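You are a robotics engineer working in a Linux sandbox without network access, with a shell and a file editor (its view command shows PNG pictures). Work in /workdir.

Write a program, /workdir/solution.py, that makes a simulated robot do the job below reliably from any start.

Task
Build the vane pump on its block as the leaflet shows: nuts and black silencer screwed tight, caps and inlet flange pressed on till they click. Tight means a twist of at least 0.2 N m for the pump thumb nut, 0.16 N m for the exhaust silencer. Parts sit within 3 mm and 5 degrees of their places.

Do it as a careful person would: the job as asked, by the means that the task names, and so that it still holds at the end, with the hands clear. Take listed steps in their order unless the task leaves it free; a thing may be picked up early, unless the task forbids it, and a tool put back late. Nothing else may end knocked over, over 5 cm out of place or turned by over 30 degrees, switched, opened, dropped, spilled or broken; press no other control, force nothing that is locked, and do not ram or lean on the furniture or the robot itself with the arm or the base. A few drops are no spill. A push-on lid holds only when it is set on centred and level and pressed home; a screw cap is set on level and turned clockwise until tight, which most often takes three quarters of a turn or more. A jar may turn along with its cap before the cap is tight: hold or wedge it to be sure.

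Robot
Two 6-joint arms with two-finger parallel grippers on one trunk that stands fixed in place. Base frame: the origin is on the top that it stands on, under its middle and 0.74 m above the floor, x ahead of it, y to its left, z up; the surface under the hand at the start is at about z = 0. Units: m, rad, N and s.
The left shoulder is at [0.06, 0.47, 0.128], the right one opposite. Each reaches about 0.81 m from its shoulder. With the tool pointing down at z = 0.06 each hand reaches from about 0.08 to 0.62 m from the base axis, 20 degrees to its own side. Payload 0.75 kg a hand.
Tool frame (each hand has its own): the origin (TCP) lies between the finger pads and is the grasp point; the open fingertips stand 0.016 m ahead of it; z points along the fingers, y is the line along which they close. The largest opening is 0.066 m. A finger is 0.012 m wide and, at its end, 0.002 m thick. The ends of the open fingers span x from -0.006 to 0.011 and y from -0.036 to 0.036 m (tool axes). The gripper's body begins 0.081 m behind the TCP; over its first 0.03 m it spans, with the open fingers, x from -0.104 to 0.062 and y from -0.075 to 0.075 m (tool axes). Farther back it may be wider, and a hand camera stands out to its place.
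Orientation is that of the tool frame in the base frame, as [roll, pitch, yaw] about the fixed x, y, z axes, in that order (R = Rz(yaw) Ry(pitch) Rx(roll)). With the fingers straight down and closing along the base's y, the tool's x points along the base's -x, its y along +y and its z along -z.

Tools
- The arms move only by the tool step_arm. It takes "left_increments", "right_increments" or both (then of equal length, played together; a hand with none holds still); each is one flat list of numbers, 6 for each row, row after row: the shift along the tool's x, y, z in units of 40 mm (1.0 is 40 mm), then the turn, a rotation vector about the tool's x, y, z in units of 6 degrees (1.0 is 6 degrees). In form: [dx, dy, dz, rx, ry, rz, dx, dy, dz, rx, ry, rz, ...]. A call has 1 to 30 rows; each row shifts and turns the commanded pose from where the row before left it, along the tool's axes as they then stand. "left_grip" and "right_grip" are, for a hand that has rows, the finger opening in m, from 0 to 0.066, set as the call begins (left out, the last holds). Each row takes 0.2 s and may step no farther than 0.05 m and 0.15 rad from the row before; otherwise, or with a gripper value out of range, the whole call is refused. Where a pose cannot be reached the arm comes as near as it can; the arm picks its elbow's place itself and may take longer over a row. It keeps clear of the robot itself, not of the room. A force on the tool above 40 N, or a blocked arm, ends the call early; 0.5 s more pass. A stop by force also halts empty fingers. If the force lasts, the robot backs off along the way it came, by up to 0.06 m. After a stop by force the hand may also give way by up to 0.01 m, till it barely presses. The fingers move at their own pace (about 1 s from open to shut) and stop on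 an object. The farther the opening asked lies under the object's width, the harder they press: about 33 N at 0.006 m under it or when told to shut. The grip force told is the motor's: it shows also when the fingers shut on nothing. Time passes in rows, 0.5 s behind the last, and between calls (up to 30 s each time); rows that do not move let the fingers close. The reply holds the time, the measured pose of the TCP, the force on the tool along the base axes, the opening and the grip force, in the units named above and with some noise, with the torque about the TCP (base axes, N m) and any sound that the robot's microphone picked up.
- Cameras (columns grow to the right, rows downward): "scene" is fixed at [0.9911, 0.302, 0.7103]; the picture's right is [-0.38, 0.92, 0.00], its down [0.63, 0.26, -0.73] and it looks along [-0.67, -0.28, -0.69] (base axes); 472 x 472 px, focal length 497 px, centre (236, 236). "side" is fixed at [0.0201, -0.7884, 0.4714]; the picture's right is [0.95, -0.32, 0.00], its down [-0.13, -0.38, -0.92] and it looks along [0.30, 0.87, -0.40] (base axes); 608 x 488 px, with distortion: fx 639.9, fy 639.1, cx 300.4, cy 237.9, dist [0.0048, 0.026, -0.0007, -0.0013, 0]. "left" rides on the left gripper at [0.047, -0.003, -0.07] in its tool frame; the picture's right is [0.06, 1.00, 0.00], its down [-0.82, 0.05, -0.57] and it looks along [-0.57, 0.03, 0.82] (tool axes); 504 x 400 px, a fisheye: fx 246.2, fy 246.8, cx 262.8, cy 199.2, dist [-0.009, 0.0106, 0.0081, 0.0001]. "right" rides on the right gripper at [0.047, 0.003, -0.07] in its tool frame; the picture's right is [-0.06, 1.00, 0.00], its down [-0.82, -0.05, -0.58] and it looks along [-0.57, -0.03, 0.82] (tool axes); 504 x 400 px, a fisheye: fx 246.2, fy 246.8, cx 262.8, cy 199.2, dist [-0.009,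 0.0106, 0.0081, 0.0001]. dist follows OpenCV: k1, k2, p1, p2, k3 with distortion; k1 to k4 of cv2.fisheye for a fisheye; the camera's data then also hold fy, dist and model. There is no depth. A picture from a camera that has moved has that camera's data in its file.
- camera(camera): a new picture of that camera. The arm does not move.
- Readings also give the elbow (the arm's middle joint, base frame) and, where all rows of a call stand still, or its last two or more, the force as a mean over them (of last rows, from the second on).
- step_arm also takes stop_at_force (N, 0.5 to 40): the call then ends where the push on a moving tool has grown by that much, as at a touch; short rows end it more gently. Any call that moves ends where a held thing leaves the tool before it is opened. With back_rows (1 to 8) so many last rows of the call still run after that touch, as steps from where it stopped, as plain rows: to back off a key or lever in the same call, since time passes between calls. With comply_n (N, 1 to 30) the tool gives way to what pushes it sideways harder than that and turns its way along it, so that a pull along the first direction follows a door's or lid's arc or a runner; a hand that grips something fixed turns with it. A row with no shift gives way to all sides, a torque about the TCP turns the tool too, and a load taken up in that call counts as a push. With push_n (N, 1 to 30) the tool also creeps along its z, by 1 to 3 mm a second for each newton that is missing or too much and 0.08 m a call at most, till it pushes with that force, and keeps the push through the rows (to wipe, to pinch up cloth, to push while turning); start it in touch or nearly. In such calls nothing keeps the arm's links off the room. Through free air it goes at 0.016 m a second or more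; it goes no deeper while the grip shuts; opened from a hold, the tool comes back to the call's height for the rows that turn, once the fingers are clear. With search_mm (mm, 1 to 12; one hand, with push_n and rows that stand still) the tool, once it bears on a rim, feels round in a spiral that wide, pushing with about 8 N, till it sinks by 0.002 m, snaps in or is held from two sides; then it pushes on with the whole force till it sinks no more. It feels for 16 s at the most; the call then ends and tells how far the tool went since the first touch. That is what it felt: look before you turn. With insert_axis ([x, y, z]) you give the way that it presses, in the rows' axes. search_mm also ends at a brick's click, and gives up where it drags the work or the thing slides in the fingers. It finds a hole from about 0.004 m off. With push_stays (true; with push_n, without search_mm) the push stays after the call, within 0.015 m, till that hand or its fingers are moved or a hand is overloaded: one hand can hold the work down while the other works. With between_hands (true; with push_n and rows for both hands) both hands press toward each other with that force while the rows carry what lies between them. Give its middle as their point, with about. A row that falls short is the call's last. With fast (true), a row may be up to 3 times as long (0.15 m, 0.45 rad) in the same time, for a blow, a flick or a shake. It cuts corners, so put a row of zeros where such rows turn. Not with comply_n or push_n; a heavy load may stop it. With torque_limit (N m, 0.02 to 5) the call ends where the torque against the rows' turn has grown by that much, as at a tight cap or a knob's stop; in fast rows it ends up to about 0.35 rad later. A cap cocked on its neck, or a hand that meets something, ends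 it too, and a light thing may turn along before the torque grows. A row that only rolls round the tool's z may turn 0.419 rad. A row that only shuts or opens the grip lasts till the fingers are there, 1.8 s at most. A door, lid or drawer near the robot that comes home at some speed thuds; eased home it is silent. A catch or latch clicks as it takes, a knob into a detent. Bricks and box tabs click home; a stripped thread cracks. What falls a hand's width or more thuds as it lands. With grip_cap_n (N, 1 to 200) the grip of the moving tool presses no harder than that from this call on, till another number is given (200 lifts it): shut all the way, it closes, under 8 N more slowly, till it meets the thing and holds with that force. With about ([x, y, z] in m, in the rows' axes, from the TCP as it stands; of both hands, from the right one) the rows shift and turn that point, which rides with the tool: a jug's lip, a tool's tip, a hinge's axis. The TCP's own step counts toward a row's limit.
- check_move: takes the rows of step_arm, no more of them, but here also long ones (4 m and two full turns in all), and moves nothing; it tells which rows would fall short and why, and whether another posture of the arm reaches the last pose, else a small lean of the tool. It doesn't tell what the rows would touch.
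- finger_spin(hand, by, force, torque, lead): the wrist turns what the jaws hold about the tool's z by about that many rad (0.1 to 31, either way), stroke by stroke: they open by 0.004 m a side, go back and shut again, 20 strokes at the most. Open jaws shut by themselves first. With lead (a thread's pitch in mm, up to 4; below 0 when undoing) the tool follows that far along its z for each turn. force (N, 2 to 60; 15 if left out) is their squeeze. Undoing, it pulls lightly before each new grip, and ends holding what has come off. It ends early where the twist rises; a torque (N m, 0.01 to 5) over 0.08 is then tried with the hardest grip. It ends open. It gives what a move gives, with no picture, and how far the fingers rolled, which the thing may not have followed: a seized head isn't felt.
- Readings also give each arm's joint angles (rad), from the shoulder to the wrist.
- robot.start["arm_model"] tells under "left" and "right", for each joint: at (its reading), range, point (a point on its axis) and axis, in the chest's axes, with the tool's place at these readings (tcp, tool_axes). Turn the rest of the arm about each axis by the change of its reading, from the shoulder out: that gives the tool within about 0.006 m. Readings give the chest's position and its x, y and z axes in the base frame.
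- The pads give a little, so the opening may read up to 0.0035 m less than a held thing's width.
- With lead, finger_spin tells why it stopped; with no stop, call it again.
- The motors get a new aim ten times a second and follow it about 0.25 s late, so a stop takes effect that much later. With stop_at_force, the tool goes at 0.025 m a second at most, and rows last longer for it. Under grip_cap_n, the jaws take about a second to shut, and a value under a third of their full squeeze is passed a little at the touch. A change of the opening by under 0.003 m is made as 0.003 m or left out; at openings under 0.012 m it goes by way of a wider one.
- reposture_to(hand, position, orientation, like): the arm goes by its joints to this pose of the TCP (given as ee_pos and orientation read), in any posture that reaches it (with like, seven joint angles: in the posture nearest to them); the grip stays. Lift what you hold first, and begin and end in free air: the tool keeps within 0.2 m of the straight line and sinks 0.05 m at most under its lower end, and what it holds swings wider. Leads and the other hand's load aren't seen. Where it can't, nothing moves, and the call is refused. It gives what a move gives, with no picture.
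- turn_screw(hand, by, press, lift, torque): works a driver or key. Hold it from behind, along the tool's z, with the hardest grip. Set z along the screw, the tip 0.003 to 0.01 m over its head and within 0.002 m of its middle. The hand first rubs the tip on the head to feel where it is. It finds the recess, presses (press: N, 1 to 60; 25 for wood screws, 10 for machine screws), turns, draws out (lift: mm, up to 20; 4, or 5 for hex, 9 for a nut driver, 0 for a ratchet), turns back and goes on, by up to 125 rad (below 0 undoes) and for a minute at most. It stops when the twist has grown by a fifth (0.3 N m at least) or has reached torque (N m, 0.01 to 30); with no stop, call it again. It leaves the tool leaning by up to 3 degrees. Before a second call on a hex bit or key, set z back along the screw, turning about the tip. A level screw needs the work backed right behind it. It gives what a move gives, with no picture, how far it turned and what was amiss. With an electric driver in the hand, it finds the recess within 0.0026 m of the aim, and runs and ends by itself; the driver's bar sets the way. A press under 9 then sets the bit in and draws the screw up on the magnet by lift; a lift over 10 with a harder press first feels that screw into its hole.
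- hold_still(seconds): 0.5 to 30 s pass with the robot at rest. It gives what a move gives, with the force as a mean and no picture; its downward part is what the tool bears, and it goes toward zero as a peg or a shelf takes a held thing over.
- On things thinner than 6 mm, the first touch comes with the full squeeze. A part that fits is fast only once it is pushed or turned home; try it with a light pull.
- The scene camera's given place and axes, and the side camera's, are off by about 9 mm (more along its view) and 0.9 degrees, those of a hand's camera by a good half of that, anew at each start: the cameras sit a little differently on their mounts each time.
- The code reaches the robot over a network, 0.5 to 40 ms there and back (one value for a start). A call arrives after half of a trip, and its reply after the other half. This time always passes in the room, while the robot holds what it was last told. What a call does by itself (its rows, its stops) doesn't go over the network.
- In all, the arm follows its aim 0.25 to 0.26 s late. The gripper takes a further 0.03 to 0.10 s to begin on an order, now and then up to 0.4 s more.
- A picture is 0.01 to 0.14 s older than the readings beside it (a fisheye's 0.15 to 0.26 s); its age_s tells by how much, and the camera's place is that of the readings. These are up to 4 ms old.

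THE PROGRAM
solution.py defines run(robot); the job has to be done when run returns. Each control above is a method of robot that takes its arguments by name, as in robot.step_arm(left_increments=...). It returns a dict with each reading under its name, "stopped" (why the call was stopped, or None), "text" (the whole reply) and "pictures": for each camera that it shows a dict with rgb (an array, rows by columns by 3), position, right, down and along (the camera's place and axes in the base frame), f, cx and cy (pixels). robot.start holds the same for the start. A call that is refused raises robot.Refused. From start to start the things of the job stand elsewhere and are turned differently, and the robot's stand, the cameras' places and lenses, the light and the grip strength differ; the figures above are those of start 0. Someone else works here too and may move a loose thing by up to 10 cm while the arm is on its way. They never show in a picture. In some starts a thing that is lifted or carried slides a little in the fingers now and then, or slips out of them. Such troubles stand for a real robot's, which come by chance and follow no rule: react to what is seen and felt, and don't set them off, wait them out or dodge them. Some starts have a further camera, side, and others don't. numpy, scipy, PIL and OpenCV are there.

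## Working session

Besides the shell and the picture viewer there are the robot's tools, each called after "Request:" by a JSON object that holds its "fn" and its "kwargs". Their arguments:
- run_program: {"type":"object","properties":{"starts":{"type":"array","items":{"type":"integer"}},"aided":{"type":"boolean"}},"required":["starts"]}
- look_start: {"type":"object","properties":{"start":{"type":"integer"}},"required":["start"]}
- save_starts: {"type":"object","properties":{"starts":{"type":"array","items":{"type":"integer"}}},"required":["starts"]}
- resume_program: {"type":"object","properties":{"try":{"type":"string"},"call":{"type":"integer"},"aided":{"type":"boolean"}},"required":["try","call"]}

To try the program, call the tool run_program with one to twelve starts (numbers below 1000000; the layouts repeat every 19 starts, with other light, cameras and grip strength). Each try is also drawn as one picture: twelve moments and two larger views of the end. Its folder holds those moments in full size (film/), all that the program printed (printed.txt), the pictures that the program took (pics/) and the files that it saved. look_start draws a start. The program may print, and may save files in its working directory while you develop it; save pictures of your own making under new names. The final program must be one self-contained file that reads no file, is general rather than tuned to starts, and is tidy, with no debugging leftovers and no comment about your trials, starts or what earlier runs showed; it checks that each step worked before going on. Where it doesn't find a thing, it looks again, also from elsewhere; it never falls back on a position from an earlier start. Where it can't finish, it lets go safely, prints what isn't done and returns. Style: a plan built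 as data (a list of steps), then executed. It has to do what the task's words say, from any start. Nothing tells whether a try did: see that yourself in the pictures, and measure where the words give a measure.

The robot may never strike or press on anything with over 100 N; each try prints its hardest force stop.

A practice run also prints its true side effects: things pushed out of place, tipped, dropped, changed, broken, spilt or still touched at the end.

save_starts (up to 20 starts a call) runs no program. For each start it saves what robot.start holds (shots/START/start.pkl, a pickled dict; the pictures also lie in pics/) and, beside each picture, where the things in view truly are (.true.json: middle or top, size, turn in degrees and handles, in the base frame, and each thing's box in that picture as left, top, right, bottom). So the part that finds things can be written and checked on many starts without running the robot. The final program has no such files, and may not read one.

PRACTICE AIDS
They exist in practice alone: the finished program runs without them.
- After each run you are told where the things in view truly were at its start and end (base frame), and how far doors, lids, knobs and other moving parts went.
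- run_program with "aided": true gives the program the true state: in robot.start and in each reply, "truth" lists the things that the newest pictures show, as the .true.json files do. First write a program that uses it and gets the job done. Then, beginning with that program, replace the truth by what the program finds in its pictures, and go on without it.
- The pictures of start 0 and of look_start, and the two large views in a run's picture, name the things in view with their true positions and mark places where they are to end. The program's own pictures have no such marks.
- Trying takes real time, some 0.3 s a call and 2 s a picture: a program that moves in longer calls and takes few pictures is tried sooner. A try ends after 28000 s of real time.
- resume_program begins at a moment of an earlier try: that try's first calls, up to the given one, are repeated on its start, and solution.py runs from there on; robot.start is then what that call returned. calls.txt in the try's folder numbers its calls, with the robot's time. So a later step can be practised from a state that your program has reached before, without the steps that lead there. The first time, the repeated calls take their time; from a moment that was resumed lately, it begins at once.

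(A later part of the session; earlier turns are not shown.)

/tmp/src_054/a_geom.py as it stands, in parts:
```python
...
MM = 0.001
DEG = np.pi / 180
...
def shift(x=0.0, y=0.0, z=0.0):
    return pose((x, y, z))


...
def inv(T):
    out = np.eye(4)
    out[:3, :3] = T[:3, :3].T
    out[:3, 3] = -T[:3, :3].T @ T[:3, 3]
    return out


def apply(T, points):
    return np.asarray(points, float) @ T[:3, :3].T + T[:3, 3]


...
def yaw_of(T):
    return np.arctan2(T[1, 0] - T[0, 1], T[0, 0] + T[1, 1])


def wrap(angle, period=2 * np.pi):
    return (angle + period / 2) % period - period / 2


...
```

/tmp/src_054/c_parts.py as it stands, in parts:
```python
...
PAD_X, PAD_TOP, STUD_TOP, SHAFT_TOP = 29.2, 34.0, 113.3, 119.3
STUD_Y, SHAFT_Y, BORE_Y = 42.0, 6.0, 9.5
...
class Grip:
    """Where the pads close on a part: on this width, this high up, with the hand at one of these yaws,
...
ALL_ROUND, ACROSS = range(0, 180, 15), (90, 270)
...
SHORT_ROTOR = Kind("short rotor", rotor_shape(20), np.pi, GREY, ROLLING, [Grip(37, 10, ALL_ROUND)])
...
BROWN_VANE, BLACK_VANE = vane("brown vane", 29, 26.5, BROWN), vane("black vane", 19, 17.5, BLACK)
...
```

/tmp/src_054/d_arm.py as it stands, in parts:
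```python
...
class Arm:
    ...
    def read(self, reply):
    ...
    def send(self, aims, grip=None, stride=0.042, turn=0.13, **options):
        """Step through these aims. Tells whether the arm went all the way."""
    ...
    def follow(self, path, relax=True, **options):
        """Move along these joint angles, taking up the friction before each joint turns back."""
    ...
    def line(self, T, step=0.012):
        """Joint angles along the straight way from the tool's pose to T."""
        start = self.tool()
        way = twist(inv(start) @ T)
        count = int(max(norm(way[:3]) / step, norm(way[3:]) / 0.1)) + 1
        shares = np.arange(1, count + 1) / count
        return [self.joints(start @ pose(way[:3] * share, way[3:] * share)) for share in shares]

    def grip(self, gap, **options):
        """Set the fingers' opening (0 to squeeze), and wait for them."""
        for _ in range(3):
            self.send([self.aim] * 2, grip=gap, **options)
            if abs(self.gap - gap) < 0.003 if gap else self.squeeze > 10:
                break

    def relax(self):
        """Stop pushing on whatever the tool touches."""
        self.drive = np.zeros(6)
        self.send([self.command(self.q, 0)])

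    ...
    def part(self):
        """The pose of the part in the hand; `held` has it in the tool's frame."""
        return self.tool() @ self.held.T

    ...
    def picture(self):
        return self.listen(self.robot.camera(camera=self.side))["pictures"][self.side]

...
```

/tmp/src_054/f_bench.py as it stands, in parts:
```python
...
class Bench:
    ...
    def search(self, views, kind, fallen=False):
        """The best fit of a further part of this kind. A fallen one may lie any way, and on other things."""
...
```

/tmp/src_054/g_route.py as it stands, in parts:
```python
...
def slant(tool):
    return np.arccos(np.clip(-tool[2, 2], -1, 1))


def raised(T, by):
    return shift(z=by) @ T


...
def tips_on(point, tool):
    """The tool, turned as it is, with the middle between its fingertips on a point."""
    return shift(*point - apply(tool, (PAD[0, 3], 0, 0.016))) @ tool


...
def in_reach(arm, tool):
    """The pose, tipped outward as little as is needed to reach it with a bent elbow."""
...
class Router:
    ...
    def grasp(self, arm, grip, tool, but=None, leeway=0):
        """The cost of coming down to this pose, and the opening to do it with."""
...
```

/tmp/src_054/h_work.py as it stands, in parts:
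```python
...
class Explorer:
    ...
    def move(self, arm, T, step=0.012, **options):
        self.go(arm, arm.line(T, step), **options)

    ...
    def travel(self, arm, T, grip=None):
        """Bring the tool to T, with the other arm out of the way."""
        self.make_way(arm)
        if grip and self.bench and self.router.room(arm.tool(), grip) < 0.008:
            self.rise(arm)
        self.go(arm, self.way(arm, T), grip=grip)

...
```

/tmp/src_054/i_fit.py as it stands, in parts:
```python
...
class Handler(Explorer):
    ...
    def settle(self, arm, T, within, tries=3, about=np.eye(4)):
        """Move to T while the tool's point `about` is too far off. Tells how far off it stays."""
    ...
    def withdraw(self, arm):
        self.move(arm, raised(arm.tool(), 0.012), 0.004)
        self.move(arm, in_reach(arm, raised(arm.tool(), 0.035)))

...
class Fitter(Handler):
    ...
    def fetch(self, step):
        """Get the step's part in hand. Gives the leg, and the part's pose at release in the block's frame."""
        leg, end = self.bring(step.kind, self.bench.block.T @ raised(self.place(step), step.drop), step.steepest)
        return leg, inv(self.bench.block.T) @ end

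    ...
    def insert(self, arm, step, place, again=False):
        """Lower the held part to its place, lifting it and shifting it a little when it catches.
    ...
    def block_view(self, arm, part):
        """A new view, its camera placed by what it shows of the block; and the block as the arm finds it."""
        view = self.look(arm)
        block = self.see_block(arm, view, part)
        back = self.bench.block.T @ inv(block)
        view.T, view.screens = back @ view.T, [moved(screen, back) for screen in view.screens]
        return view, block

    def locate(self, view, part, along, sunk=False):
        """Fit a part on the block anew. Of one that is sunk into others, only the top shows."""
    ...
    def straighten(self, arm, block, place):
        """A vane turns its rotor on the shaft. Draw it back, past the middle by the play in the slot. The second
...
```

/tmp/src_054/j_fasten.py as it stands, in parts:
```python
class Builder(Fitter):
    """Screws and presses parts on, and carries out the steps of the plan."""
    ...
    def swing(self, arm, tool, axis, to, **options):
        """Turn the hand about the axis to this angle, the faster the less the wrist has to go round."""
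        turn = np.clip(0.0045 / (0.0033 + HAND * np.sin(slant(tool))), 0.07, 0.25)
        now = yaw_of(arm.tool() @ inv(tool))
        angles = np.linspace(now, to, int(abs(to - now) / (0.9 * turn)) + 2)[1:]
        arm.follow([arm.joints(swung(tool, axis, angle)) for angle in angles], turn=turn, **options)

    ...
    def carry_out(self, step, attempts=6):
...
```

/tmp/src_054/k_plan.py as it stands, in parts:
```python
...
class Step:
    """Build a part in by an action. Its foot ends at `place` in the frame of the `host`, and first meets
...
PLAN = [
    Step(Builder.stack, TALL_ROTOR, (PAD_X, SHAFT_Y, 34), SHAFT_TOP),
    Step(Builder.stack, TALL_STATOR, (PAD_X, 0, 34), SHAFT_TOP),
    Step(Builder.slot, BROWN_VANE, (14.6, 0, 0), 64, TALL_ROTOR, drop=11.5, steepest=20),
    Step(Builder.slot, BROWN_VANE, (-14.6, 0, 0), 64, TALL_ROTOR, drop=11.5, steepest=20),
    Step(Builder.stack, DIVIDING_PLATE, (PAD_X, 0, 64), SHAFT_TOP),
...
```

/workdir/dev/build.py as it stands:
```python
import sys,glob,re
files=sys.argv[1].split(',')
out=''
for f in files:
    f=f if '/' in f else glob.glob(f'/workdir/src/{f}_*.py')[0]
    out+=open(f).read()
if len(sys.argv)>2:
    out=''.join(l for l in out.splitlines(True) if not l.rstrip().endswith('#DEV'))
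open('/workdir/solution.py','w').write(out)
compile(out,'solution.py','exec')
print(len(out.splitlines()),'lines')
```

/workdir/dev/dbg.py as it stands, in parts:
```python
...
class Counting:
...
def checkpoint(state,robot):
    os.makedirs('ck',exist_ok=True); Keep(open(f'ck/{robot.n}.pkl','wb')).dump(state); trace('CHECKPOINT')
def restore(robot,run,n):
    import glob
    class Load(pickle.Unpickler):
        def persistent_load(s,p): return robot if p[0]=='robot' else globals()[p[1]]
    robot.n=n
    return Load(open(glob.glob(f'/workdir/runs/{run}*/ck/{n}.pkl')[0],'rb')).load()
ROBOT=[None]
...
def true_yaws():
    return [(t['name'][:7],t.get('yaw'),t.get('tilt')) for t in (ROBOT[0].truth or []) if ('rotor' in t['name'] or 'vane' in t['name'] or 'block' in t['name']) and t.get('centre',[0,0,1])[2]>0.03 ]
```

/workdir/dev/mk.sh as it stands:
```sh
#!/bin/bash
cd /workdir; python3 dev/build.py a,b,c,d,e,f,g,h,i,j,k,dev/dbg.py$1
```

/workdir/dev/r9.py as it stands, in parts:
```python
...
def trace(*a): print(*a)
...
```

View /workdir/runs/056_start326/film.png

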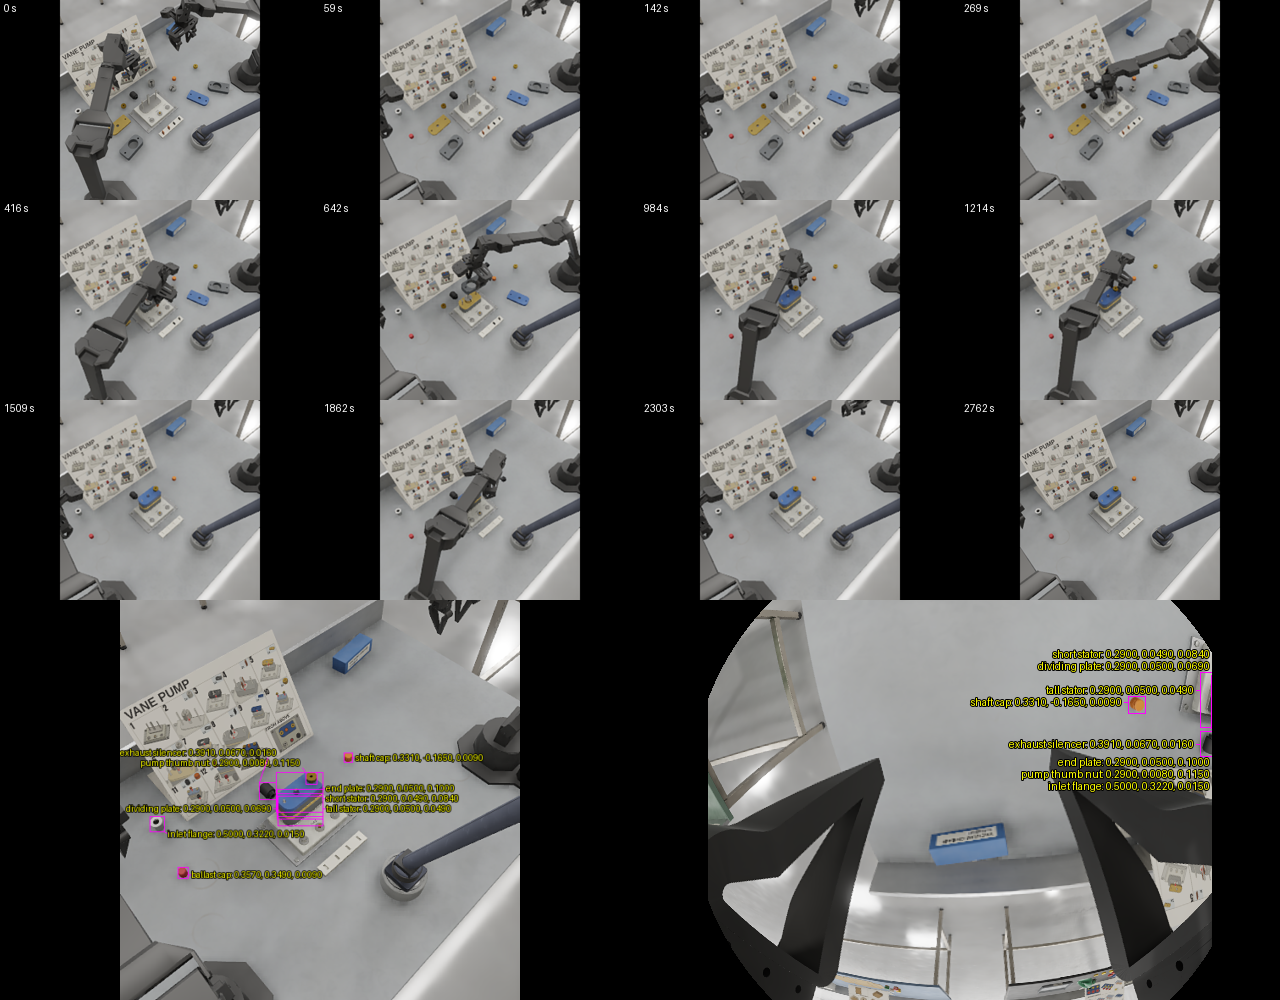

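```bash
cd /workdir; ls runs/056_start326/pics | wc -l; ls runs/056_start326/pics | sed -n '380,520p' | grep png | tr '\n' ' '; cat dev/sheet.py; awk 'NR>=640 && NR<=760' runs/056_start326/calls.txt | tr '\n' ';'
```

```text
634
412_left.png 414_left.png 417_left.png 427_left.png 436_left.png 440_left.png 442_left.png 447_left.png 451_left.png 456_left.png 463_left.png 478_left.png 486_right.png 488_right.png 493_right.png 496_right.png 500_right.png 512_right.png 517_right.png 522_left.png 524_left.png 529_left.png 531_left.png 533_left.png 539_left.png 542_left.png 547_left.png 550_left.png 552_left.png 554_left.png 579_left.png 605_left.png 627_left.png 649_left.png 672_left.png 698_left.png 726_left.png 731_right.png 733_right.png 740_right.png 743_right.png 757_left.png 759_left.png 764_left.png 773_right.png 776_right.png 779_right.png 782_right.png 786_right.png 790_left.png 793_left.png 796_left.png 801_right.png 803_right.png 808_right.png 812_left.png 814_left.png 816_left.png 818_left.png 820_left.png 822_left.png 824_left.png 826_left.png 829_left.png 831_left.png 835_left.png 837_right.png 839_right.png 841_right.png 843_right.png 845_right.png import sys,glob,cv2,numpy as np,os
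run,a,b=sys.argv[1],int(sys.argv[2]),int(sys.argv[3]); cols=int(sys.argv[4]) if len(sys.argv)>4 else 5
crop=[int(x) for x in sys.argv[5].split(',')] if len(sys.argv)>5 else None; sc=float(sys.argv[6]) if len(sys.argv)>6 else 0.6
fs=sorted((int(os.path.basename(f).split('_')[0]),f) for f in glob.glob(f'/workdir/runs/{run}/pics/*.png'))
ims=[]
for n,f in fs:
    if a<=n<=b:
        im=cv2.imread(f)
        if crop: im=im[crop[1]:crop[3],crop[0]:crop[2]]
        im=cv2.resize(im,None,fx=sc,fy=sc,interpolation=cv2.INTER_AREA if sc<1 else cv2.INTER_CUBIC)
        cv2.putText(im,os.path.basename(f)[:-4],(3,14),0,0.5,(0,0,255),1); ims.append(im)
while len(ims)%cols: ims.append(ims[0]*0)
cv2.imwrite('/workdir/v/a.png',np.vstack([np.hstack(ims[i:i+cols]) for i in range(0,len(ims),cols)]))
640 1162.2 s step_arm;641 1163.9 s step_arm;642 1165.6 s step_arm;643 1166.7 s step_arm;644 1169.4 s step_arm;645 1170.1 s step_arm;646 1171.2 s step_arm;647 1171.2 s camera;648 1174.5 s step_arm;649 1175.6 s step_arm;650 1178.7 s step_arm;651 1179.4 s step_arm;652 1180.5 s step_arm;653 1184.2 s step_arm;654 1185.5 s step_arm;655 1188.5 s step_arm;656 1189.2 s reposture_to;657 1189.9 s step_arm;658 1191.0 s step_arm;659 1194.3 s step_arm;660 1196.0 s step_arm;661 1197.7 s step_arm;662 1199.0 s step_arm;663 1201.9 s step_arm;664 1202.6 s step_arm;665 1203.7 s step_arm;666 1207.0 s step_arm;667 1208.9 s step_arm;668 1210.2 s step_arm;669 1212.5 s step_arm;670 1213.2 s step_arm;671 1214.3 s step_arm;672 1216.6 s step_arm;673 1219.0 s step_arm;674 1219.0 s camera;675 1231.8 s step_arm;676 1231.8 s check_move;677 1231.8 s check_move;678 1235.7 s step_arm;679 1235.7 s camera;680 1238.1 s step_arm;681 1238.1 s camera;682 1240.3 s step_arm;683 1242.0 s step_arm;684 1243.7 s step_arm;685 1245.4 s step_arm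;686 1246.5 s step_arm;687 1249.0 s step_arm;688 1249.0 s camera;689 1255.8 s step_arm;690 1256.8 s step_arm;691 1256.8 s camera;692 1258.9 s step_arm;693 1260.2 s step_arm;694 1261.0 s step_arm;695 1262.1 s step_arm;696 1264.2 s step_arm;697 1266.3 s step_arm;698 1273.9 s step_arm;699 1275.2 s step_arm;700 1275.2 s check_move;701 1275.3 s check_move;702 1281.8 s step_arm;703 1283.5 s step_arm;704 1283.5 s camera;705 1286.1 s step_arm;706 1286.1 s camera;707 1288.2 s step_arm;708 1290.0 s step_arm;709 1291.3 s step_arm;710 1294.0 s step_arm;711 1294.0 s camera;712 1296.2 s step_arm;713 1297.0 s reposture_to;714 1298.3 s step_arm;715 1300.1 s step_arm;716 1306.6 s step_arm;717 1307.5 s step_arm;718 1314.0 s step_arm;719 1314.9 s step_arm;720 1314.9 s camera;721 1321.5 s step_arm;722 1322.8 s step_arm;723 1322.8 s camera;724 1330.6 s step_arm;725 1333.5 s step_arm;726 1333.5 s camera;727 1340.1 s step_arm;728 1341.6 s step_arm;729 1341.6 s camera;730 1348.1 s step_arm;731 1353.2 s step_arm;732 1353.2 s camera;733 1363.1 s step_arm;734 1366.4 s step_arm;735 1372.9 s step_arm;736 1372.9 s camera;737 1379.4 s step_arm;738 1380.3 s step_arm;739 1380.3 s camera;740 1386.9 s step_arm;741 1391.2 s step_arm;742 1391.2 s camera;743 1402.0 s step_arm;744 1406.5 s step_arm;745 1413.1 s step_arm;746 1418.6 s step_arm;747 1418.6 s camera;748 1423.9 s step_arm;749 1423.9 s camera;750 1432.3 s step_arm;751 1438.8 s step_arm;752 1442.3 s step_arm;753 1442.3 s camera;754 1448.8 s step_arm;755 1452.1 s step_arm;756 1458.0 s step_arm;757 1458.0 s camera;758 1466.4 s step_arm;759 1466.4 s camera;760 1469.9 s step_arm;
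```

```bash
cd /workdir; python3 dev/sheet.py 056_start326 731 786 4 0,0,504,400 0.65
```

```text
(no output)
```

View /workdir/v/a.png

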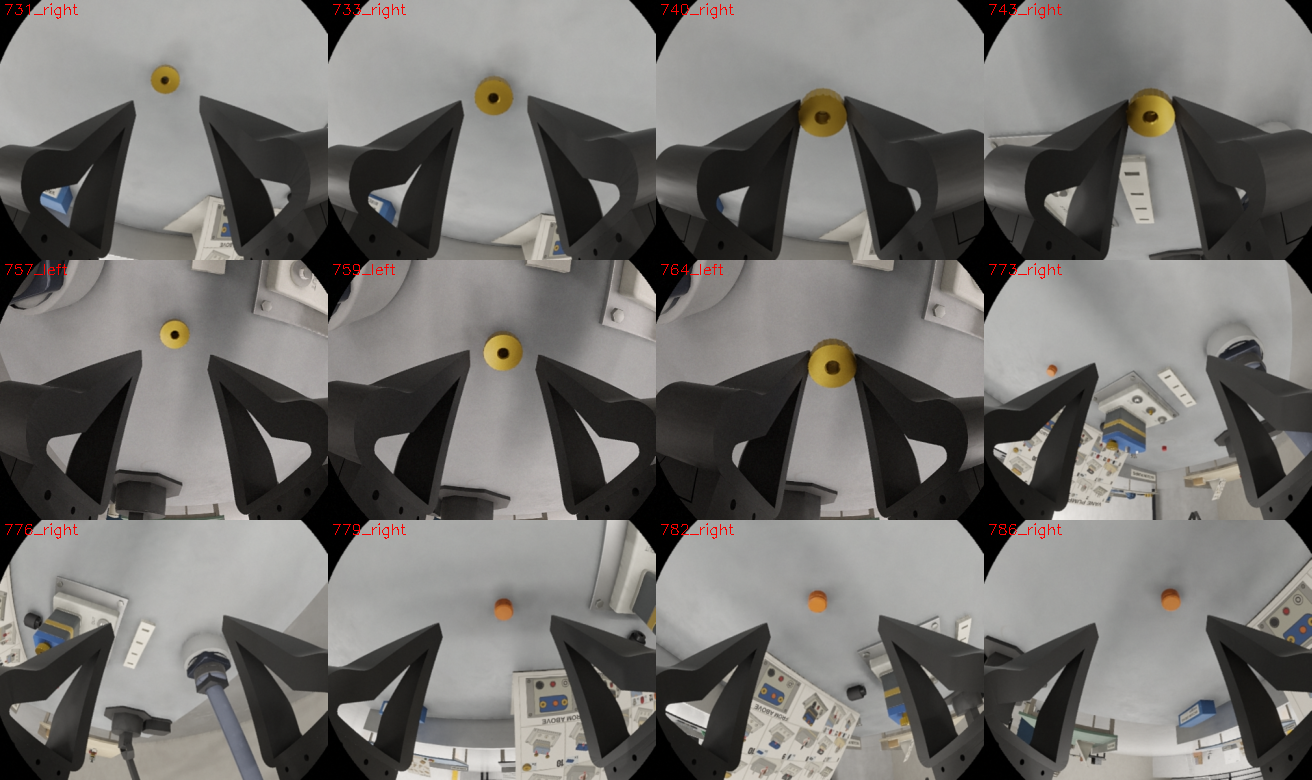

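```bash
cd /workdir; cat > dev/z8.py <<'E'

def run(robot):
    robot=ROBOT[0]=Counting(robot)
    RUN,N,K=[('047_start256',229,3),('047_start257',461,8),('047_start255',495,8)][CASE]
    F=restore(robot,RUN,N); step=PLAN[K]
    for a in F.arms: a.read(robot.start)
    rotor=next(t for t in F.bench.built if t.kind is step.host)
    options=F.router.options(rotor,raised(rotor.T,0.004),[Grip(16,rotor.kind.height/MM+5.5,ALL_ROUND)],20)
    (arm,_),grasp=min(options.items(),key=lambda o:o[1].cost)
    print(arm.side,slant(grasp.tool)/DEG,grasp.tool[:3,1],grasp.cost,grasp.gap)
    F.travel(arm,in_reach(arm,raised(grasp.tool,0.065)),0.027)
    view,block=F.block_view(arm,rotor)
    top=apply(block@inv(F.bench.block.T)@rotor.T,(0,0,rotor.kind.height))
    tool=tips_on(top,grasp.tool)
    F.move(arm,raised(tool,0.004),0.008); F.settle(arm,raised(tool,0.004),0.001,2)
    def tell(tag):
        view,_=F.block_view(arm,rotor); fit=F.locate(view,rotor,0.0005,True)
        print(tag,round(fit.score,2),round(wrap(yaw_of(inv(F.bench.block.T)@fit.T),np.pi)/DEG,1),[(n[:1]+n[-1],int((y+180)%180-90)) for n,y,_ in true_yaws() if n in (('tall ro','brown v') if K==3 else ('short r','black v'))],np.round(arm.force),(arm.tool()-tool)[:3,3]*1000,round(yaw_of(arm.tool()@inv(tool))/DEG,1))
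    tell('above')
    for depth in (0.002,0.004):
        arm.follow(arm.line(raised(tool,-depth),0.003),relax=False); tell('down')
        for to in (8,-8,4,-2,0):
            F.swing(arm,raised(tool,-depth),top,to*DEG,relax=False); tell(f'  {to}')
    arm.relax(); F.withdraw(arm); tell('end')
CASE=0
E
dev/mk.sh ,dev/z8.py
```

```text
2267 lines
```

Request:
{"fn": "resume_program", "kwargs": {"try": "047_start256", "call": 229, "aided": true}}

```text
start 256: the program ran to its end; ended at 536 s after 35 calls; force stops 0; side effects: none; picture: runs/057_start256/film.png
truly, at the start (base frame, m): tall rotor middle [0.389, 0.095, 0.015], turned -93.0 degrees; tall stator middle [0.241, 0.212, 0.015], turned 32.0 degrees; dividing plate middle [0.417, 0.247, 0.005], turned 95.0 degrees; short rotor middle [0.223, -0.197, 0.01], turned 82.0 degrees; short stator middle [0.3, -0.416, 0.01], turned -158.0 degrees; end plate middle [0.273, -0.304, 0.006], turned 29.0 degrees; brown vane middle [0.24, 0.004, 0.019], turned -90.0 degrees; brown vane middle [0.24, -0.032, 0.019], turned -90.0 degrees; black vane middle [0.24, -0.068, 0.014], turned -90.0 degrees; black vane middle [0.24, -0.104, 0.014], turned -90.0 degrees; pump thumb nut middle [0.422, -0.183, 0.009], turned 63.0 degrees; pump thumb nut middle [0.556, -0.37, 0.009], turned 178.0 degrees; shaft cap middle [0.166, -0.066, 0.009], turned 111.0 degrees; inlet flange middle [0.465, 0.09, 0.015], turned -138.0 degrees; ballast cap middle [0.083, -0.013, 0.009], turned -153.0 degrees; exhaust silencer middle [0.503, -0.033, 0.016], turned -155.0 degrees
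truly, at the end (base frame, m): tall rotor middle [0.39, -0.044, 0.049], turned -89.0 degrees; tall stator middle [0.39, -0.05, 0.049], turned -90.0 degrees; dividing plate middle [0.417, 0.247, 0.005], turned 95.0 degrees; short rotor middle [0.223, -0.197, 0.01], turned 82.0 degrees; short stator middle [0.3, -0.416, 0.01], turned -158.0 degrees; end plate middle [0.273, -0.304, 0.006], turned 29.0 degrees; brown vane middle [0.376, -0.044, 0.049], turned 91.0 degrees; brown vane middle [0.404, -0.044, 0.049], turned -86.0 degrees; black vane middle [0.24, -0.068, 0.014], turned -90.0 degrees; black vane middle [0.24, -0.104, 0.014], turned -90.0 degrees; pump thumb nut middle [0.422, -0.183, 0.009], turned 63.0 degrees; pump thumb nut middle [0.556, -0.37, 0.009], turned 178.0 degrees; shaft cap middle [0.166, -0.066, 0.009], turned 111.0 degrees; inlet flange middle [0.465, 0.09, 0.015], turned -138.0 degrees; ballast cap middle [0.083, -0.013, 0.009], turned -153.0 degrees; exhaust silencer middle [0.503, -0.033, 0.016], turned -155.0 degrees
right 0.030311439435462623 [-1.   -0.02 -0.  ] 0.44557541274139595 0.028999999999999998
above 0.95 1.1 [('to', 1), ('bv', 1), ('bv', 6)] [-3. -5. -4.] [-0.8  -0.95  3.44] -0.1
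down 0.94 1.2 [('to', 1), ('bv', 1), ('bv', 6)] [ 4.  6. 12.] [-0.29 -1.56  0.63] -0.0
  8 0.93 1.7 [('to', 2), ('bv', 1), ('bv', 6)] [2. 3. 8.] [-0.97  0.3   0.7 ] 7.7
  -8 0.93 -0.0 [('to', 0), ('bv', 1), ('bv', 5)] [-15. -19.  -2.] [1.3  1.57 0.87] -7.8
  4 0.9 0.3 [('to', 1), ('bv', 1), ('bv', 5)] [14. 20. 10.] [0.12 2.73 0.75] 3.7
  -2 0.88 1.0 [('to', 1), ('bv', 1), ('bv', 4)] [-14. -17.  -2.] [ 0.41 -0.36  0.79] -1.7
  0 0.87 1.1 [('to', 1), ('bv', 1), ('bv', 4)] [-2.  0.  6.] [ 0.31 -0.06  0.71] -0.1
down 0.87 1.0 [('to', 1), ('bv', 1), ('bv', 4)] [ 9. 14. 15.] [0.41 0.05 0.6 ] 0.1
  8 0.9 1.0 [('to', 1), ('bv', 1), ('bv', 4)] [11. 15. 16.] [-0.87  2.    0.87] 7.8
  -8 0.87 1.2 [('to', 1), ('bv', 1), ('bv', 4)] [-13. -18.  -0.] [ 2.4  -1.21  0.88] -7.9
  4 0.86 1.2 [('to', 1), ('bv', 1), ('bv', 4)] [ 6.  8. 11.] [0.22 1.82 0.87] 3.9
  -2 0.9 1.0 [('to', 1), ('bv', 1), ('bv', 4)] [-2. -4.  7.] [1.11 0.54 0.86] -1.5
  0 0.87 1.0 [('to', 1), ('bv', 1), ('bv', 4)] [ 8. 10. 12.] [0.91 0.74 0.86] -0.4
end 0.91 1.3 [('to', 1), ('bv', 1), ('bv', 4)] [11. 14.  6.] [ 2.69  1.97 56.27] -0.2
```

```bash
cd /workdir; cat > dev/spin2.py <<'E'
import glob,re,sys,ast
w=lambda y:int((y+180)%180-90)
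rows=[]
for f in sorted(sum([glob.glob(f'/workdir/runs/{g}*/trace.txt') for g in sys.argv[1:]],[])):
    step='';a=None;route=''
    for l in open(f):
        if '=====' in l: step=l.split('=====')[1].split()[0]; a=None
        if step not in ('2','3','7','8'): continue
        if ' route ' in l: route=re.findall(r"(left|right) (\d+)/(\d+) \S+ \[ *(\S+)",l)[-1] if '/' in l else ''
        if 'INSERTED' in l: ins=[float(x) for x in l.split('[')[-1].strip(' ]\n').split()]
        m=re.search(r"(\[\('.*\)\])\s*$",l)
        if not m: continue
        t=ast.literal_eval(m[1]); brown=step in '23'
        v=[(w(y),k) for n,y,k in t if n==('brown v' if brown else 'black v')]
        if ' aside ' in l: a=v
        elif ' rotor ' in l and a and len(a)==len(v):
            spin=max((y[0]-x[0] for x,y in zip(a,v)),key=abs)
            rows.append((max(k for _,k in a),abs(spin),step,ins[2],route)); a=None
import collections
by=collections.defaultdict(list)
for r in rows: by[r[0]].append(r[1])
for k in sorted(by): print('tilt',k,sorted(by[k]))
for r in rows:
    if r[1]>=3: print(r)
by=collections.defaultdict(list)
for r in rows: by[r[4][2] if r[4] else '?'].append(r[1])
for k in sorted(by): print('slant',k,sorted(by[k]))
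E
python3 dev/spin2.py 04[0-7]
```

```text
tilt 0 [0, 0, 0, 0, 0, 0, 0, 0, 0, 0, 0, 0, 0, 0, 0, 0, 0, 0, 0, 0, 0, 0, 0, 0, 0, 0, 0, 1, 1, 1, 1, 1, 1, 1, 1, 1, 1, 1, 1, 1, 1, 1, 2, 2, 2, 2, 2, 3, 3, 3, 4, 4, 5, 5, 5, 6]
tilt 1 [0, 0, 0, 0, 0, 0, 0, 0, 0, 0, 0, 0, 0, 0, 0, 0, 0, 0, 0, 1, 1, 1, 1, 1, 1, 2, 2, 2, 2, 2, 3, 3, 3, 5]
tilt 2 [0, 0, 0, 1, 1, 2, 2, 4]
tilt 3 [1]
tilt 4 [0, 2]
tilt 5 [1, 3, 3]
tilt 6 [0, 2]
(1, 3, '7', -5.04, ('right', '0', '0', '0.41'))
(1, 3, '8', -2.97, ('right', '0', '0', '0.38'))
(2, 4, '7', -3.75, ('left', '0', '0', '0.3'))
(0, 5, '8', -2.55, ('left', '0', '0', '0.28'))
(0, 5, '7', -1.71, ('left', '0', '0', '0.35'))
(1, 3, '2', -4.83, ('left', '8', '8', '0.36'))
(5, 3, '8', -5.94, ('left', '0', '0', '0.33'))
(0, 4, '7', -2.83, ('left', '0', '0', '0.41'))
(1, 5, '7', -3.59, ('left', '0', '0', '0.35'))
(0, 5, '2', -2.39, ('left', '8', '8', '0.31'))
(5, 3, '2', -2.52, ('left', '8', '8', '0.35'))
(0, 4, '7', -3.77, ('left', '0', '0', '0.41'))
(0, 6, '2', -1.53, ('right', '8', '7', '0.4'))
(0, 3, '8', -3.12, ('right', '0', '0', '0.33'))
(0, 3, '2', -2.87, ('right', '8', '7', '0.41'))
(0, 3, '8', -1.15, ('left', '0', '0', '0.32'))
slant 0 [0, 0, 0, 0, 0, 0, 0, 0, 0, 0, 0, 0, 0, 0, 0, 0, 0, 0, 0, 0, 0, 0, 0, 0, 0, 0, 1, 1, 1, 1, 1, 1, 1, 2, 2, 2, 2, 2, 2, 2, 2, 3, 3, 3, 3, 3, 4, 4, 4, 5, 5, 5]
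slant 15 [0]
slant 7 [0, 0, 0, 0, 0, 0, 0, 0, 0, 0, 1, 1, 1, 1, 2, 2, 2, 3, 6]
slant 8 [0, 0, 0, 0, 0, 0, 0, 0, 0, 0, 0, 0, 0, 0, 1, 1, 1, 1, 1, 1, 1, 1, 1, 1, 1, 1, 1, 1, 2, 2, 2, 3, 3, 5]
```

```bash
cd /workdir; for r in 048 049 050; do echo == $r; wc -l runs/$r*/calls.txt; head -3 runs/$r*/calls.txt; tail -12 runs/$r*/solution.py; grep -v " block " runs/$r*/trace.txt | grep -n -E "rock|pinch|rotor" | head -24 | cut -c1-170; done
```

```text
== 048
185 runs/048_start256/calls.txt
1 0.8 s reposture_to
2 1.5 s reposture_to
3 5.3 s step_arm
def run(robot):
    robot=ROBOT[0]=Counting(robot)
    F=restore(robot,'047_start256',149)
    arm=min(F.arms,key=lambda a: robot.start[a.side+'_finger_gap'])
    arm.read(robot.start)
    def say(tag): print(tag,round(arm.gap*1000,1),arm.tool()[:3,3]*1000,[(t['name'][:7],t['centre'],t.get('yaw'),t.get('tilt')) for t in (robot.truth or robot.start['truth']) if ('rotor' in t['name'] or 'vane' in t['name']) and t['centre'][2]>0.03])
    say('start')
    arm.restart(); say('restart')
    arm.relax(); say('relax')
    arm.grip(0.017); say('open')
    F.move(arm, raised(arm.tool(), 0.004)); say('raise')
    arm.grip(0); say('pinch')
== 049
401 runs/049_start256/calls.txt
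1 0.8 s reposture_to
2 1.5 s reposture_to
3 5.3 s step_arm
WIGGLE=[]
def true_yaws():
    return [(t['name'][:7],t.get('yaw'),t.get('tilt')) for t in (ROBOT[0].truth or []) if ('rotor' in t['name'] or 'vane' in t['name'] or 'block' in t['name']) and t.get('centre',[0,0,1])[2]>0.03 ]

def run(robot):
    robot=ROBOT[0]=Counting(robot)
    F=restore(robot,'047_start256',190); step=PLAN[3]
    arm=min(F.arms,key=lambda a: robot.start[a.side+'_finger_gap'])
    for a in F.arms: a.read(robot.start)
    arm.restart(); home=arm.tool()
    for k in range(6):
        F.rock(arm,step); F.move(arm,raised(arm.tool(),0.005)); F.settle(arm,home,0.001); print(true_yaws())
1:[192] rotor 0.92 [29.1   6.49 34.95 -0.03  0.    1.42] [('tall ro', -89.0, 0), ('brown v', 91.0, 0), ('brown v', -84.0, 0)]
2:[193] rock 3.6 [-3.08 -0.96  1.97] [ 6.   8.3 17.3] [('tall ro', -89.0, 0), ('brown v', 91.0, 0), ('brown v', -84.0, 0)]
3:[194] rock 3.6 [-3.16 -0.93  1.96] [ 4.3  7.9 15.3] [('tall ro', -89.0, 0), ('brown v', 91.0, 0), ('brown v', -84.0, 0)]
4:[195] rotor 0.97 [29.07  6.47 34.85 -0.03  0.    1.28] [('tall ro', -89.0, 0), ('brown v', 91.0, 0), ('brown v', -84.0, 0)]
5:[196] rock 3.7 [-3.15 -1.18  1.7 ] [ 8.8 12.9 15.7] [('tall ro', -89.0, 0), ('brown v', 91.0, 0), ('brown v', -84.0, 0)]
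6:[197] rotor 0.95 [29.06  6.49 34.81 -0.03  0.    1.37] [('tall ro', -89.0, 0), ('brown v', 91.0, 0), ('brown v', -84.0, 0)]
7:[198] rock 3.6 [-3.03 -1.22  1.83] [ 8.  12.8 17.1] [('tall ro', -89.0, 0), ('brown v', 91.0, 0), ('brown v', -84.0, 0)]
8:[199] rotor 0.97 [29.04  6.5  34.8  -0.03 -0.    1.25] [('tall ro', -89.0, 0), ('brown v', 91.0, 0), ('brown v', -84.0, 0)]
9:[200] rock 3.8 [-3.11 -1.22  1.74] [ 7.1 11.6 15.6] [('tall ro', -89.0, 0), ('brown v', 91.0, 0), ('brown v', -84.0, 0)]
10:[201] rotor 0.98 [29.04  6.5  34.77 -0.02 -0.    1.25] [('tall ro', -89.0, 0), ('brown v', 91.0, 0), ('brown v', -84.0, 0)]
11:[202] rock 3.7 [-3.2  -1.19  1.74] [ 8.  12.6 15.5] [('tall ro', -89.0, 0), ('brown v', 91.0, 0), ('brown v', -84.0, 0)]
12:[203] rotor 0.97 [29.04  6.5  34.72 -0.02 -0.    1.27] [('tall ro', -89.0, 0), ('brown v', 91.0, 0), ('brown v', -84.0, 0)]
13:[204] rock 3.7 [-3.09 -1.2   1.92] [ 7.4 12.6 16. ] [('tall ro', -89.0, 0), ('brown v', 91.0, 0), ('brown v', -84.0, 0)]
14:[205] rotor 0.97 [29.06  6.5  34.7  -0.01 -0.    1.24] [('tall ro', -89.0, 0), ('brown v', 91.0, 0), ('brown v', -84.0, 0)]
15:[206] rock 3.8 [-3.07 -1.28  1.51] [ 7.2 12.5 15.3] [('tall ro', -89.0, 0), ('brown v', 91.0, 0), ('brown v', -84.0, 0)]
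16:[207] rotor 0.97 [29.04  6.49 34.73 -0.01 -0.01  1.32] [('tall ro', -89.0, 0), ('brown v', 91.0, 0), ('brown v', -84.0, 0)]
17:[208] rock 3.7 [-3.15 -1.15  1.84] [ 7.7 11.4 15.7] [('tall ro', -89.0, 0), ('brown v', 91.0, 0), ('brown v', -84.0, 0)]
18:[209] rotor 0.97 [29.05  6.48 34.73 -0.01 -0.01  1.36] [('tall ro', -89.0, 0), ('brown v', 91.0, 0), ('brown v', -84.0, 0)]
19:[210] rock -1.4 [-3.12 -1.14  2.01] [ 5.3  9.7 16.4] [('tall ro', -89.0, 0), ('brown v', 91.0, 0), ('brown v', -84.0, 0)]
20:[211] rotor 0.96 [29.06  6.49 34.65 -0.01 -0.01  1.27] [('tall ro', -89.0, 0), ('brown v', 91.0, 0), ('brown v', -84.0, 0)]
21:[212] rock -1.3 [-3.21 -1.18  1.91] [ 5.1  9.4 16.8] [('tall ro', -89.0, 0), ('brown v', 91.0, 0), ('brown v', -84.0, 0)]
22:[213] rotor 0.96 [29.08  6.52 34.66 -0.   -0.01  1.19] [('tall ro', -89.0, 0), ('brown v', 91.0, 0), ('brown v', -84.0, 0)]
24:[219] rotor 0.93 [29.14  6.52 34.91 -0.01 -0.01  1.19] [('tall ro', -89.0, 0), ('brown v', 91.0, 0), ('brown v', -84.0, 0)]
25:[220] rock 3.8 [-2.92 -0.62  1.57] [ 5.2  7.9 16.3] [('tall ro', -89.0, 0), ('brown v', 91.0, 0), ('brown v', -84.0, 0)]
== 050
490 runs/050_start256/calls.txt
1 0.8 s reposture_to
2 1.5 s reposture_to
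3 5.3 s step_arm
WIGGLE=[]
def true_yaws():
    return [(t['name'][:7],t.get('yaw'),t.get('tilt')) for t in (ROBOT[0].truth or []) if ('rotor' in t['name'] or 'vane' in t['name'] or 'block' in t['name']) and t.get('centre',[0,0,1])[2]>0.03 ]

def run(robot):
    robot=ROBOT[0]=Counting(robot)
    F=restore(robot,'047_start256',190); step=PLAN[3]
    arm=min(F.arms,key=lambda a: robot.start[a.side+'_finger_gap'])
    for a in F.arms: a.read(robot.start)
    arm.restart(); home=arm.tool()
    for k in range(6):
        F.rock(arm,step); F.move(arm,raised(arm.tool(),0.005)); F.settle(arm,home,0.001); print(true_yaws())
1:[193] rotor 0.95 [29.03  6.46 34.87 -0.03  0.    1.31] [('tall ro', -89.0, 0), ('brown v', -84.0, 0)]
2:[194] rock 1 1 [ 0.01 -0.1   1.08] [ 9.6 13.5  6.9] [('tall ro', -89.0, 0), ('brown v', -84.0, 0)]
3:[195] rotor 0.95 [29.04  6.48 34.89 -0.02 -0.    1.34] [('tall ro', -89.0, 0), ('brown v', -84.0, 0)]
4:[196] rock 1 2 [-0.08 -0.1   1.06] [11.3 18.2 11.1] [('tall ro', -89.0, 0), ('brown v', -84.0, 0)]
5:[197] rotor 0.96 [29.04  6.47 34.9  -0.02 -0.    1.26] [('tall ro', -89.0, 0), ('brown v', -84.0, 0)]
6:[198] rock 1 3 [-0.17 -0.21  1.05] [12.1 19.3 11.5] [('tall ro', -89.0, 0), ('brown v', -84.0, 0)]
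7:[199] rotor 0.96 [29.06  6.49 34.89 -0.02 -0.    1.3 ] [('tall ro', -89.0, 0), ('brown v', -84.0, 0)]
8:[200] rock 1 4 [-0.07 -0.9   1.25] [10.9 19.3 12.2] [('tall ro', -89.0, 0), ('brown v', -84.0, 0)]
9:[201] rotor 0.95 [29.09  6.54 34.89 -0.02 -0.    1.38] [('tall ro', -89.0, 0), ('brown v', -84.0, 0)]
10:[202] rock 1 5 [-0.27 -1.3   1.25] [11.3 19.9 13.2] [('tall ro', -89.0, 0), ('brown v', -84.0, 0)]
11:[203] rotor 0.93 [29.12  6.6  35.01 -0.02 -0.01  1.22] [('tall ro', -89.0, 0), ('brown v', -84.0, 0)]
12:[204] rock 1 6 [-0.97 -1.8   1.26] [ 5.9 10.5 10.1] [('tall ro', -89.0, 0), ('brown v', -84.0, 0)]
13:[205] rotor 0.96 [29.12  6.58 34.75 -0.02 -0.01  1.3 ] [('tall ro', -89.0, 0), ('brown v', -84.0, 0)]
14:[206] rock 1 7 [-1.28 -2.49  1.27] [ 7.5 13.9  9.1] [('tall ro', -89.0, 0), ('brown v', -84.0, 0)]
15:[207] rotor 0.97 [29.13  6.58 34.78 -0.01 -0.01  1.23] [('tall ro', -89.0, 0), ('brown v', -84.0, 0)]
16:[208] rock 1 8 [-1.48 -3.59  1.29] [10.7 19.7 12.4] [('tall ro', -89.0, 0), ('brown v', -84.0, 0)]
17:[209] rotor 0.97 [29.13  6.59 34.74 -0.01 -0.01  1.23] [('tall ro', -89.0, 0), ('brown v', -84.0, 0)]
18:[210] rock 1 9 [-2.07 -4.3   1.09] [10.5 19.2 12.6] [('tall ro', -89.0, 0), ('brown v', -84.0, 0)]
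19:[211] rotor 0.95 [29.12  6.58 34.71 -0.   -0.02  1.32] [('tall ro', -89.0, 0), ('brown v', -84.0, 0)]
20:[212] rock 1 10 [-2.17 -4.5   1.09] [ 8.2 15.6 11.1] [('tall ro', -89.0, 0), ('brown v', -84.0, 0)]
21:[213] rotor 0.95 [29.12  6.61 34.68 -0.   -0.02  1.36] [('tall ro', -89.0, 0), ('brown v', -84.0, 0)]
22:[214] rock -1 1 [ 0.01 -0.01  1.  ] [ 4.   5.2 10. ] [('tall ro', -89.0, 0), ('brown v', -84.0, 0)]
23:[215] rotor 0.95 [29.12  6.59 34.53  0.   -0.02  1.36] [('tall ro', -89.0, 0), ('brown v', -84.0, 0)]
24:[216] rock -1 2 [ 0.1  -0.01  1.1 ] [ -5.2 -11.5   1.1] [('tall ro', -89.0, 0), ('brown v', -84.0, 0)]grep: runs/048*/trace.txt: No such file or directory
```

```bash
cd /workdir; ls runs/056_start324/pics | grep png | sed 's/.png//' | sort -n | sed -n '55,135p' | tr '\n' ' '; python3 dev/sheet.py 056_start324 235 520 10 130,40,390,260 0.55
```

```text
223_left 225_left 230_left 232_left 235_left 246_left 255_left 258_left 262_left 264_left 269_left 274_left 278_left 289_left 305_left 309_left 314_left 316_left 321_left 326_left 330_left 342_left 347_left 354_right 356_right 363_right 367_right 371_right 385_right 390_right 395_right 397_right 402_right 404_right 408_right 420_right 426_right 431_left 433_left 440_left 442_left 446_left 454_left 458_left 460_left 462_left 463_left 466_left 475_left 484_left 488_left 490_left 495_left 499_left 503_left 511_left 526_left 531_left 533_left 540_left 544_left 548_left 558_left 563_left 570_left 572_left 579_left 582_left 585_left 590_left 593_left 599_left 602_left 604_left 606_left 630_left 651_left 673_left 694_left 716_left 737_left 
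```

View /workdir/v/a.png

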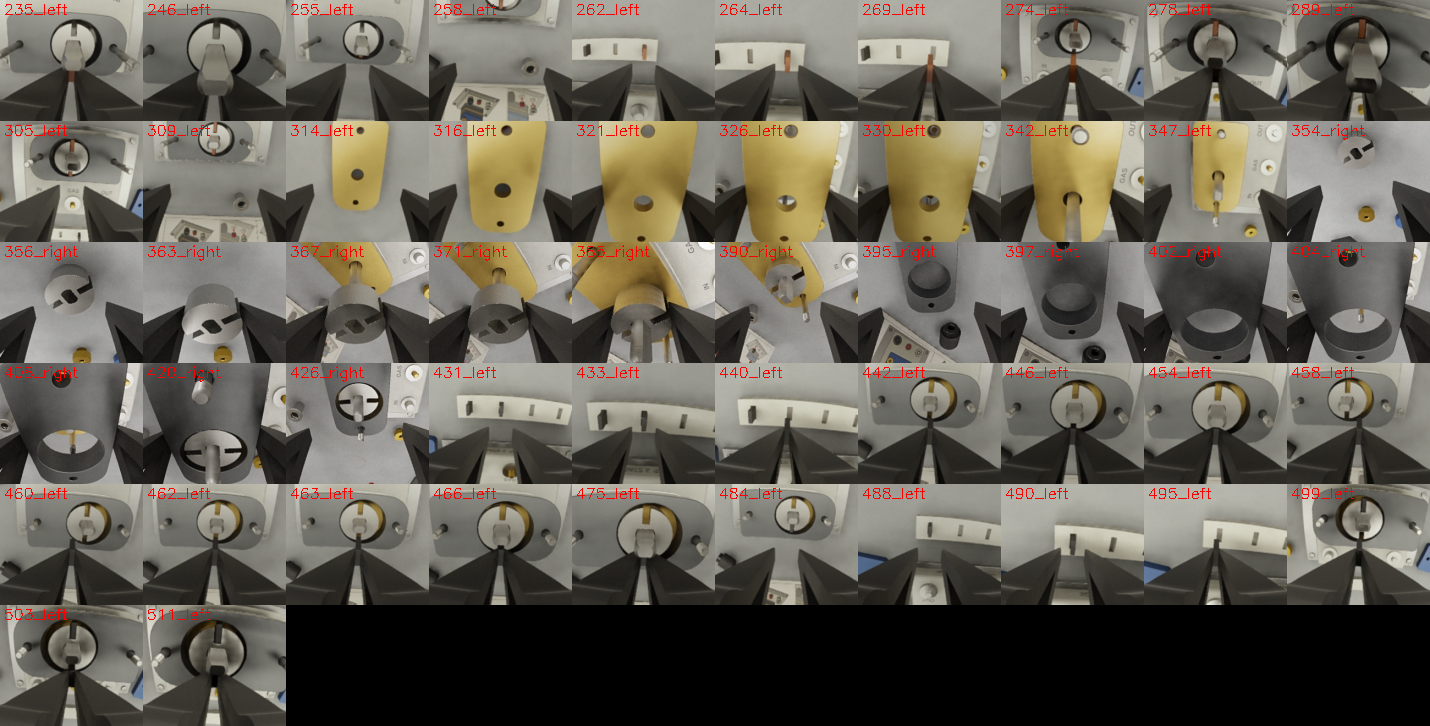

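```bash
cd /workdir; cat > dev/z9.py <<'E'

def run(robot):
    robot=ROBOT[0]=Counting(robot)
    F=restore(robot,'047_start256',71)
    for a in F.arms: a.read(robot.start)
    F.carry_out(Step(Builder.stack, SHORT_ROTOR, (PAD_X, SHAFT_Y, 34), SHAFT_TOP))
    step=Step(Builder.slot, BROWN_VANE, (-14.6, 0, 0), 54, SHORT_ROTOR, drop=3, steepest=20)
    leg,place=F.fetch(step); arm=leg.arm
    block=F.insert(arm,step,place); F.straighten(arm,block,place)
    arm.relax()
    F.lab=(arm,block,place,leg.give.gap)
    checkpoint(F,robot); print(robot.n, arm.side, (inv(block)@arm.part())[:3,3]*1000, leg.give.gap, arm.gap)
    arm.picture(); print([t for t in robot.truth if 'vane' in t['name'] and t['centre'][2]>0.03])
E
dev/mk.sh ,dev/z9.py
```

```text
2255 lines
```

Request:
{"fn": "resume_program", "kwargs": {"try": "047_start256", "call": 71, "aided": true}}

```text
start 256: the program ran to its end; ended at 301 s after 69 calls; force stops 0; side effects: vane tall is still touched; picture: runs/058_start256/film.png
truly, at the start (base frame, m): tall rotor middle [0.389, 0.095, 0.015], turned -93.0 degrees; tall stator middle [0.241, 0.212, 0.015], turned 32.0 degrees; dividing plate middle [0.417, 0.247, 0.005], turned 95.0 degrees; short rotor middle [0.223, -0.197, 0.01], turned 82.0 degrees; short stator middle [0.3, -0.416, 0.01], turned -158.0 degrees; end plate middle [0.273, -0.304, 0.006], turned 29.0 degrees; brown vane middle [0.24, 0.004, 0.019], turned -90.0 degrees; brown vane middle [0.24, -0.032, 0.019], turned -90.0 degrees; black vane middle [0.24, -0.068, 0.014], turned -90.0 degrees; black vane middle [0.24, -0.104, 0.014], turned -90.0 degrees; pump thumb nut middle [0.422, -0.183, 0.009], turned 63.0 degrees; pump thumb nut middle [0.556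, -0.37, 0.009], turned 178.0 degrees; shaft cap middle [0.166, -0.066, 0.009], turned 111.0 degrees; inlet flange middle [0.465, 0.09, 0.015], turned -138.0 degrees; ballast cap middle [0.083, -0.013, 0.009], turned -153.0 degrees; exhaust silencer middle [0.503, -0.033, 0.016], turned -155.0 degrees
truly, at the end (base frame, m): tall rotor middle [0.389, 0.095, 0.015], turned -93.0 degrees; tall stator middle [0.241, 0.212, 0.015], turned 32.0 degrees; dividing plate middle [0.417, 0.247, 0.005], turned 95.0 degrees; short rotor middle [0.39, -0.044, 0.044], turned 90.0 degrees; short stator middle [0.3, -0.416, 0.01], turned -158.0 degrees; end plate middle [0.273, -0.304, 0.006], turned 29.0 degrees; brown vane middle [0.24, 0.004, 0.019], turned -90.0 degrees; brown vane middle [0.376, -0.044, 0.049], turned -90.0 degrees; black vane middle [0.24, -0.068, 0.014], turned -90.0 degrees; black vane middle [0.24, -0.104, 0.014], turned -90.0 degrees; pump thumb nut middle [0.422, -0.183, 0.009], turned 63.0 degrees; pump thumb nut middle [0.556, -0.37, 0.009], turned 178.0 degrees; shaft cap middle [0.166, -0.066, 0.009], turned 111.0 degrees; inlet flange middle [0.465, 0.09, 0.015], turned -138.0 degrees; ballast cap middle [0.083, -0.013, 0.009], turned -153.0 degrees; exhaust silencer middle [0.503, -0.033, 0.016], turned -155.0 degrees
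139 right [14.91  6.08 32.75] 0.017 0.003
[{'name': 'brown vane', 'centre': [0.376, -0.044, 0.049], 'size': [0.004, 0.013, 0.029], 'yaw': -90.0, 'tilt': 1, 'foot_top_z': [0.035, 0.064]}]
```

```bash
cd /workdir; cat > dev/z9.py <<'E'

def run(robot):
    robot=ROBOT[0]=Counting(robot)
    F=restore(robot,'058_start256',139)
    arm,block,place,gap=F.lab
    arm.read(robot.start); arm.held=None
    home=arm.tool(); rng=np.random.default_rng(1)
    def truth():
        arm.picture()
        v=[t for t in robot.truth if 'vane' in t['name'] and t['centre'][2]>0.03]
        r=[t for t in robot.truth if 'rotor' in t['name'] and t['centre'][2]>0.03]
        return (v[0] if v else None),(r[0] if r else {'yaw':90})
    w=lambda y:int((y+180)%180-90)
    arm.grip(gap); v,r=truth(); x0=v['centre'][0]
    for k in range(COUNT_):
        h,soft=VARIANTS[k%len(VARIANTS)]
        off=shift(v['centre'][0]-x0)
        F.move(arm,off@home); arm.grip(0,grip_cap_n=200); z0=arm.tool()[2,3]
        F.move(arm,raised(home,h*MM),0.004); F.settle(arm,raised(home,h*MM),0.001,1)
        if soft: arm.send([arm.aim]*5,grip=0,grip_cap_n=soft)
        z1,g,s=arm.tool()[2,3],arm.gap,arm.squeeze
        side=(arm.tool()-home)[1,3]
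        arm.grip(gap); v2,r=truth(); v=v2 or v
        with open('drops.txt','a') as f: print(h,soft,round((z1-z0)*1000,1),round(side*1000,1),round(g*1000,1),s,w(v2['yaw']) if v2 else 'nan',w(r['yaw']),v['centre'][0],v['tilt'],file=f)
        if v['tilt']>8: break
VARIANTS=[(2,0),(5,0),(8.5,0),(8.5,2)]; COUNT_=200
E
dev/mk.sh ,dev/z9.py
```

```text
2268 lines
```

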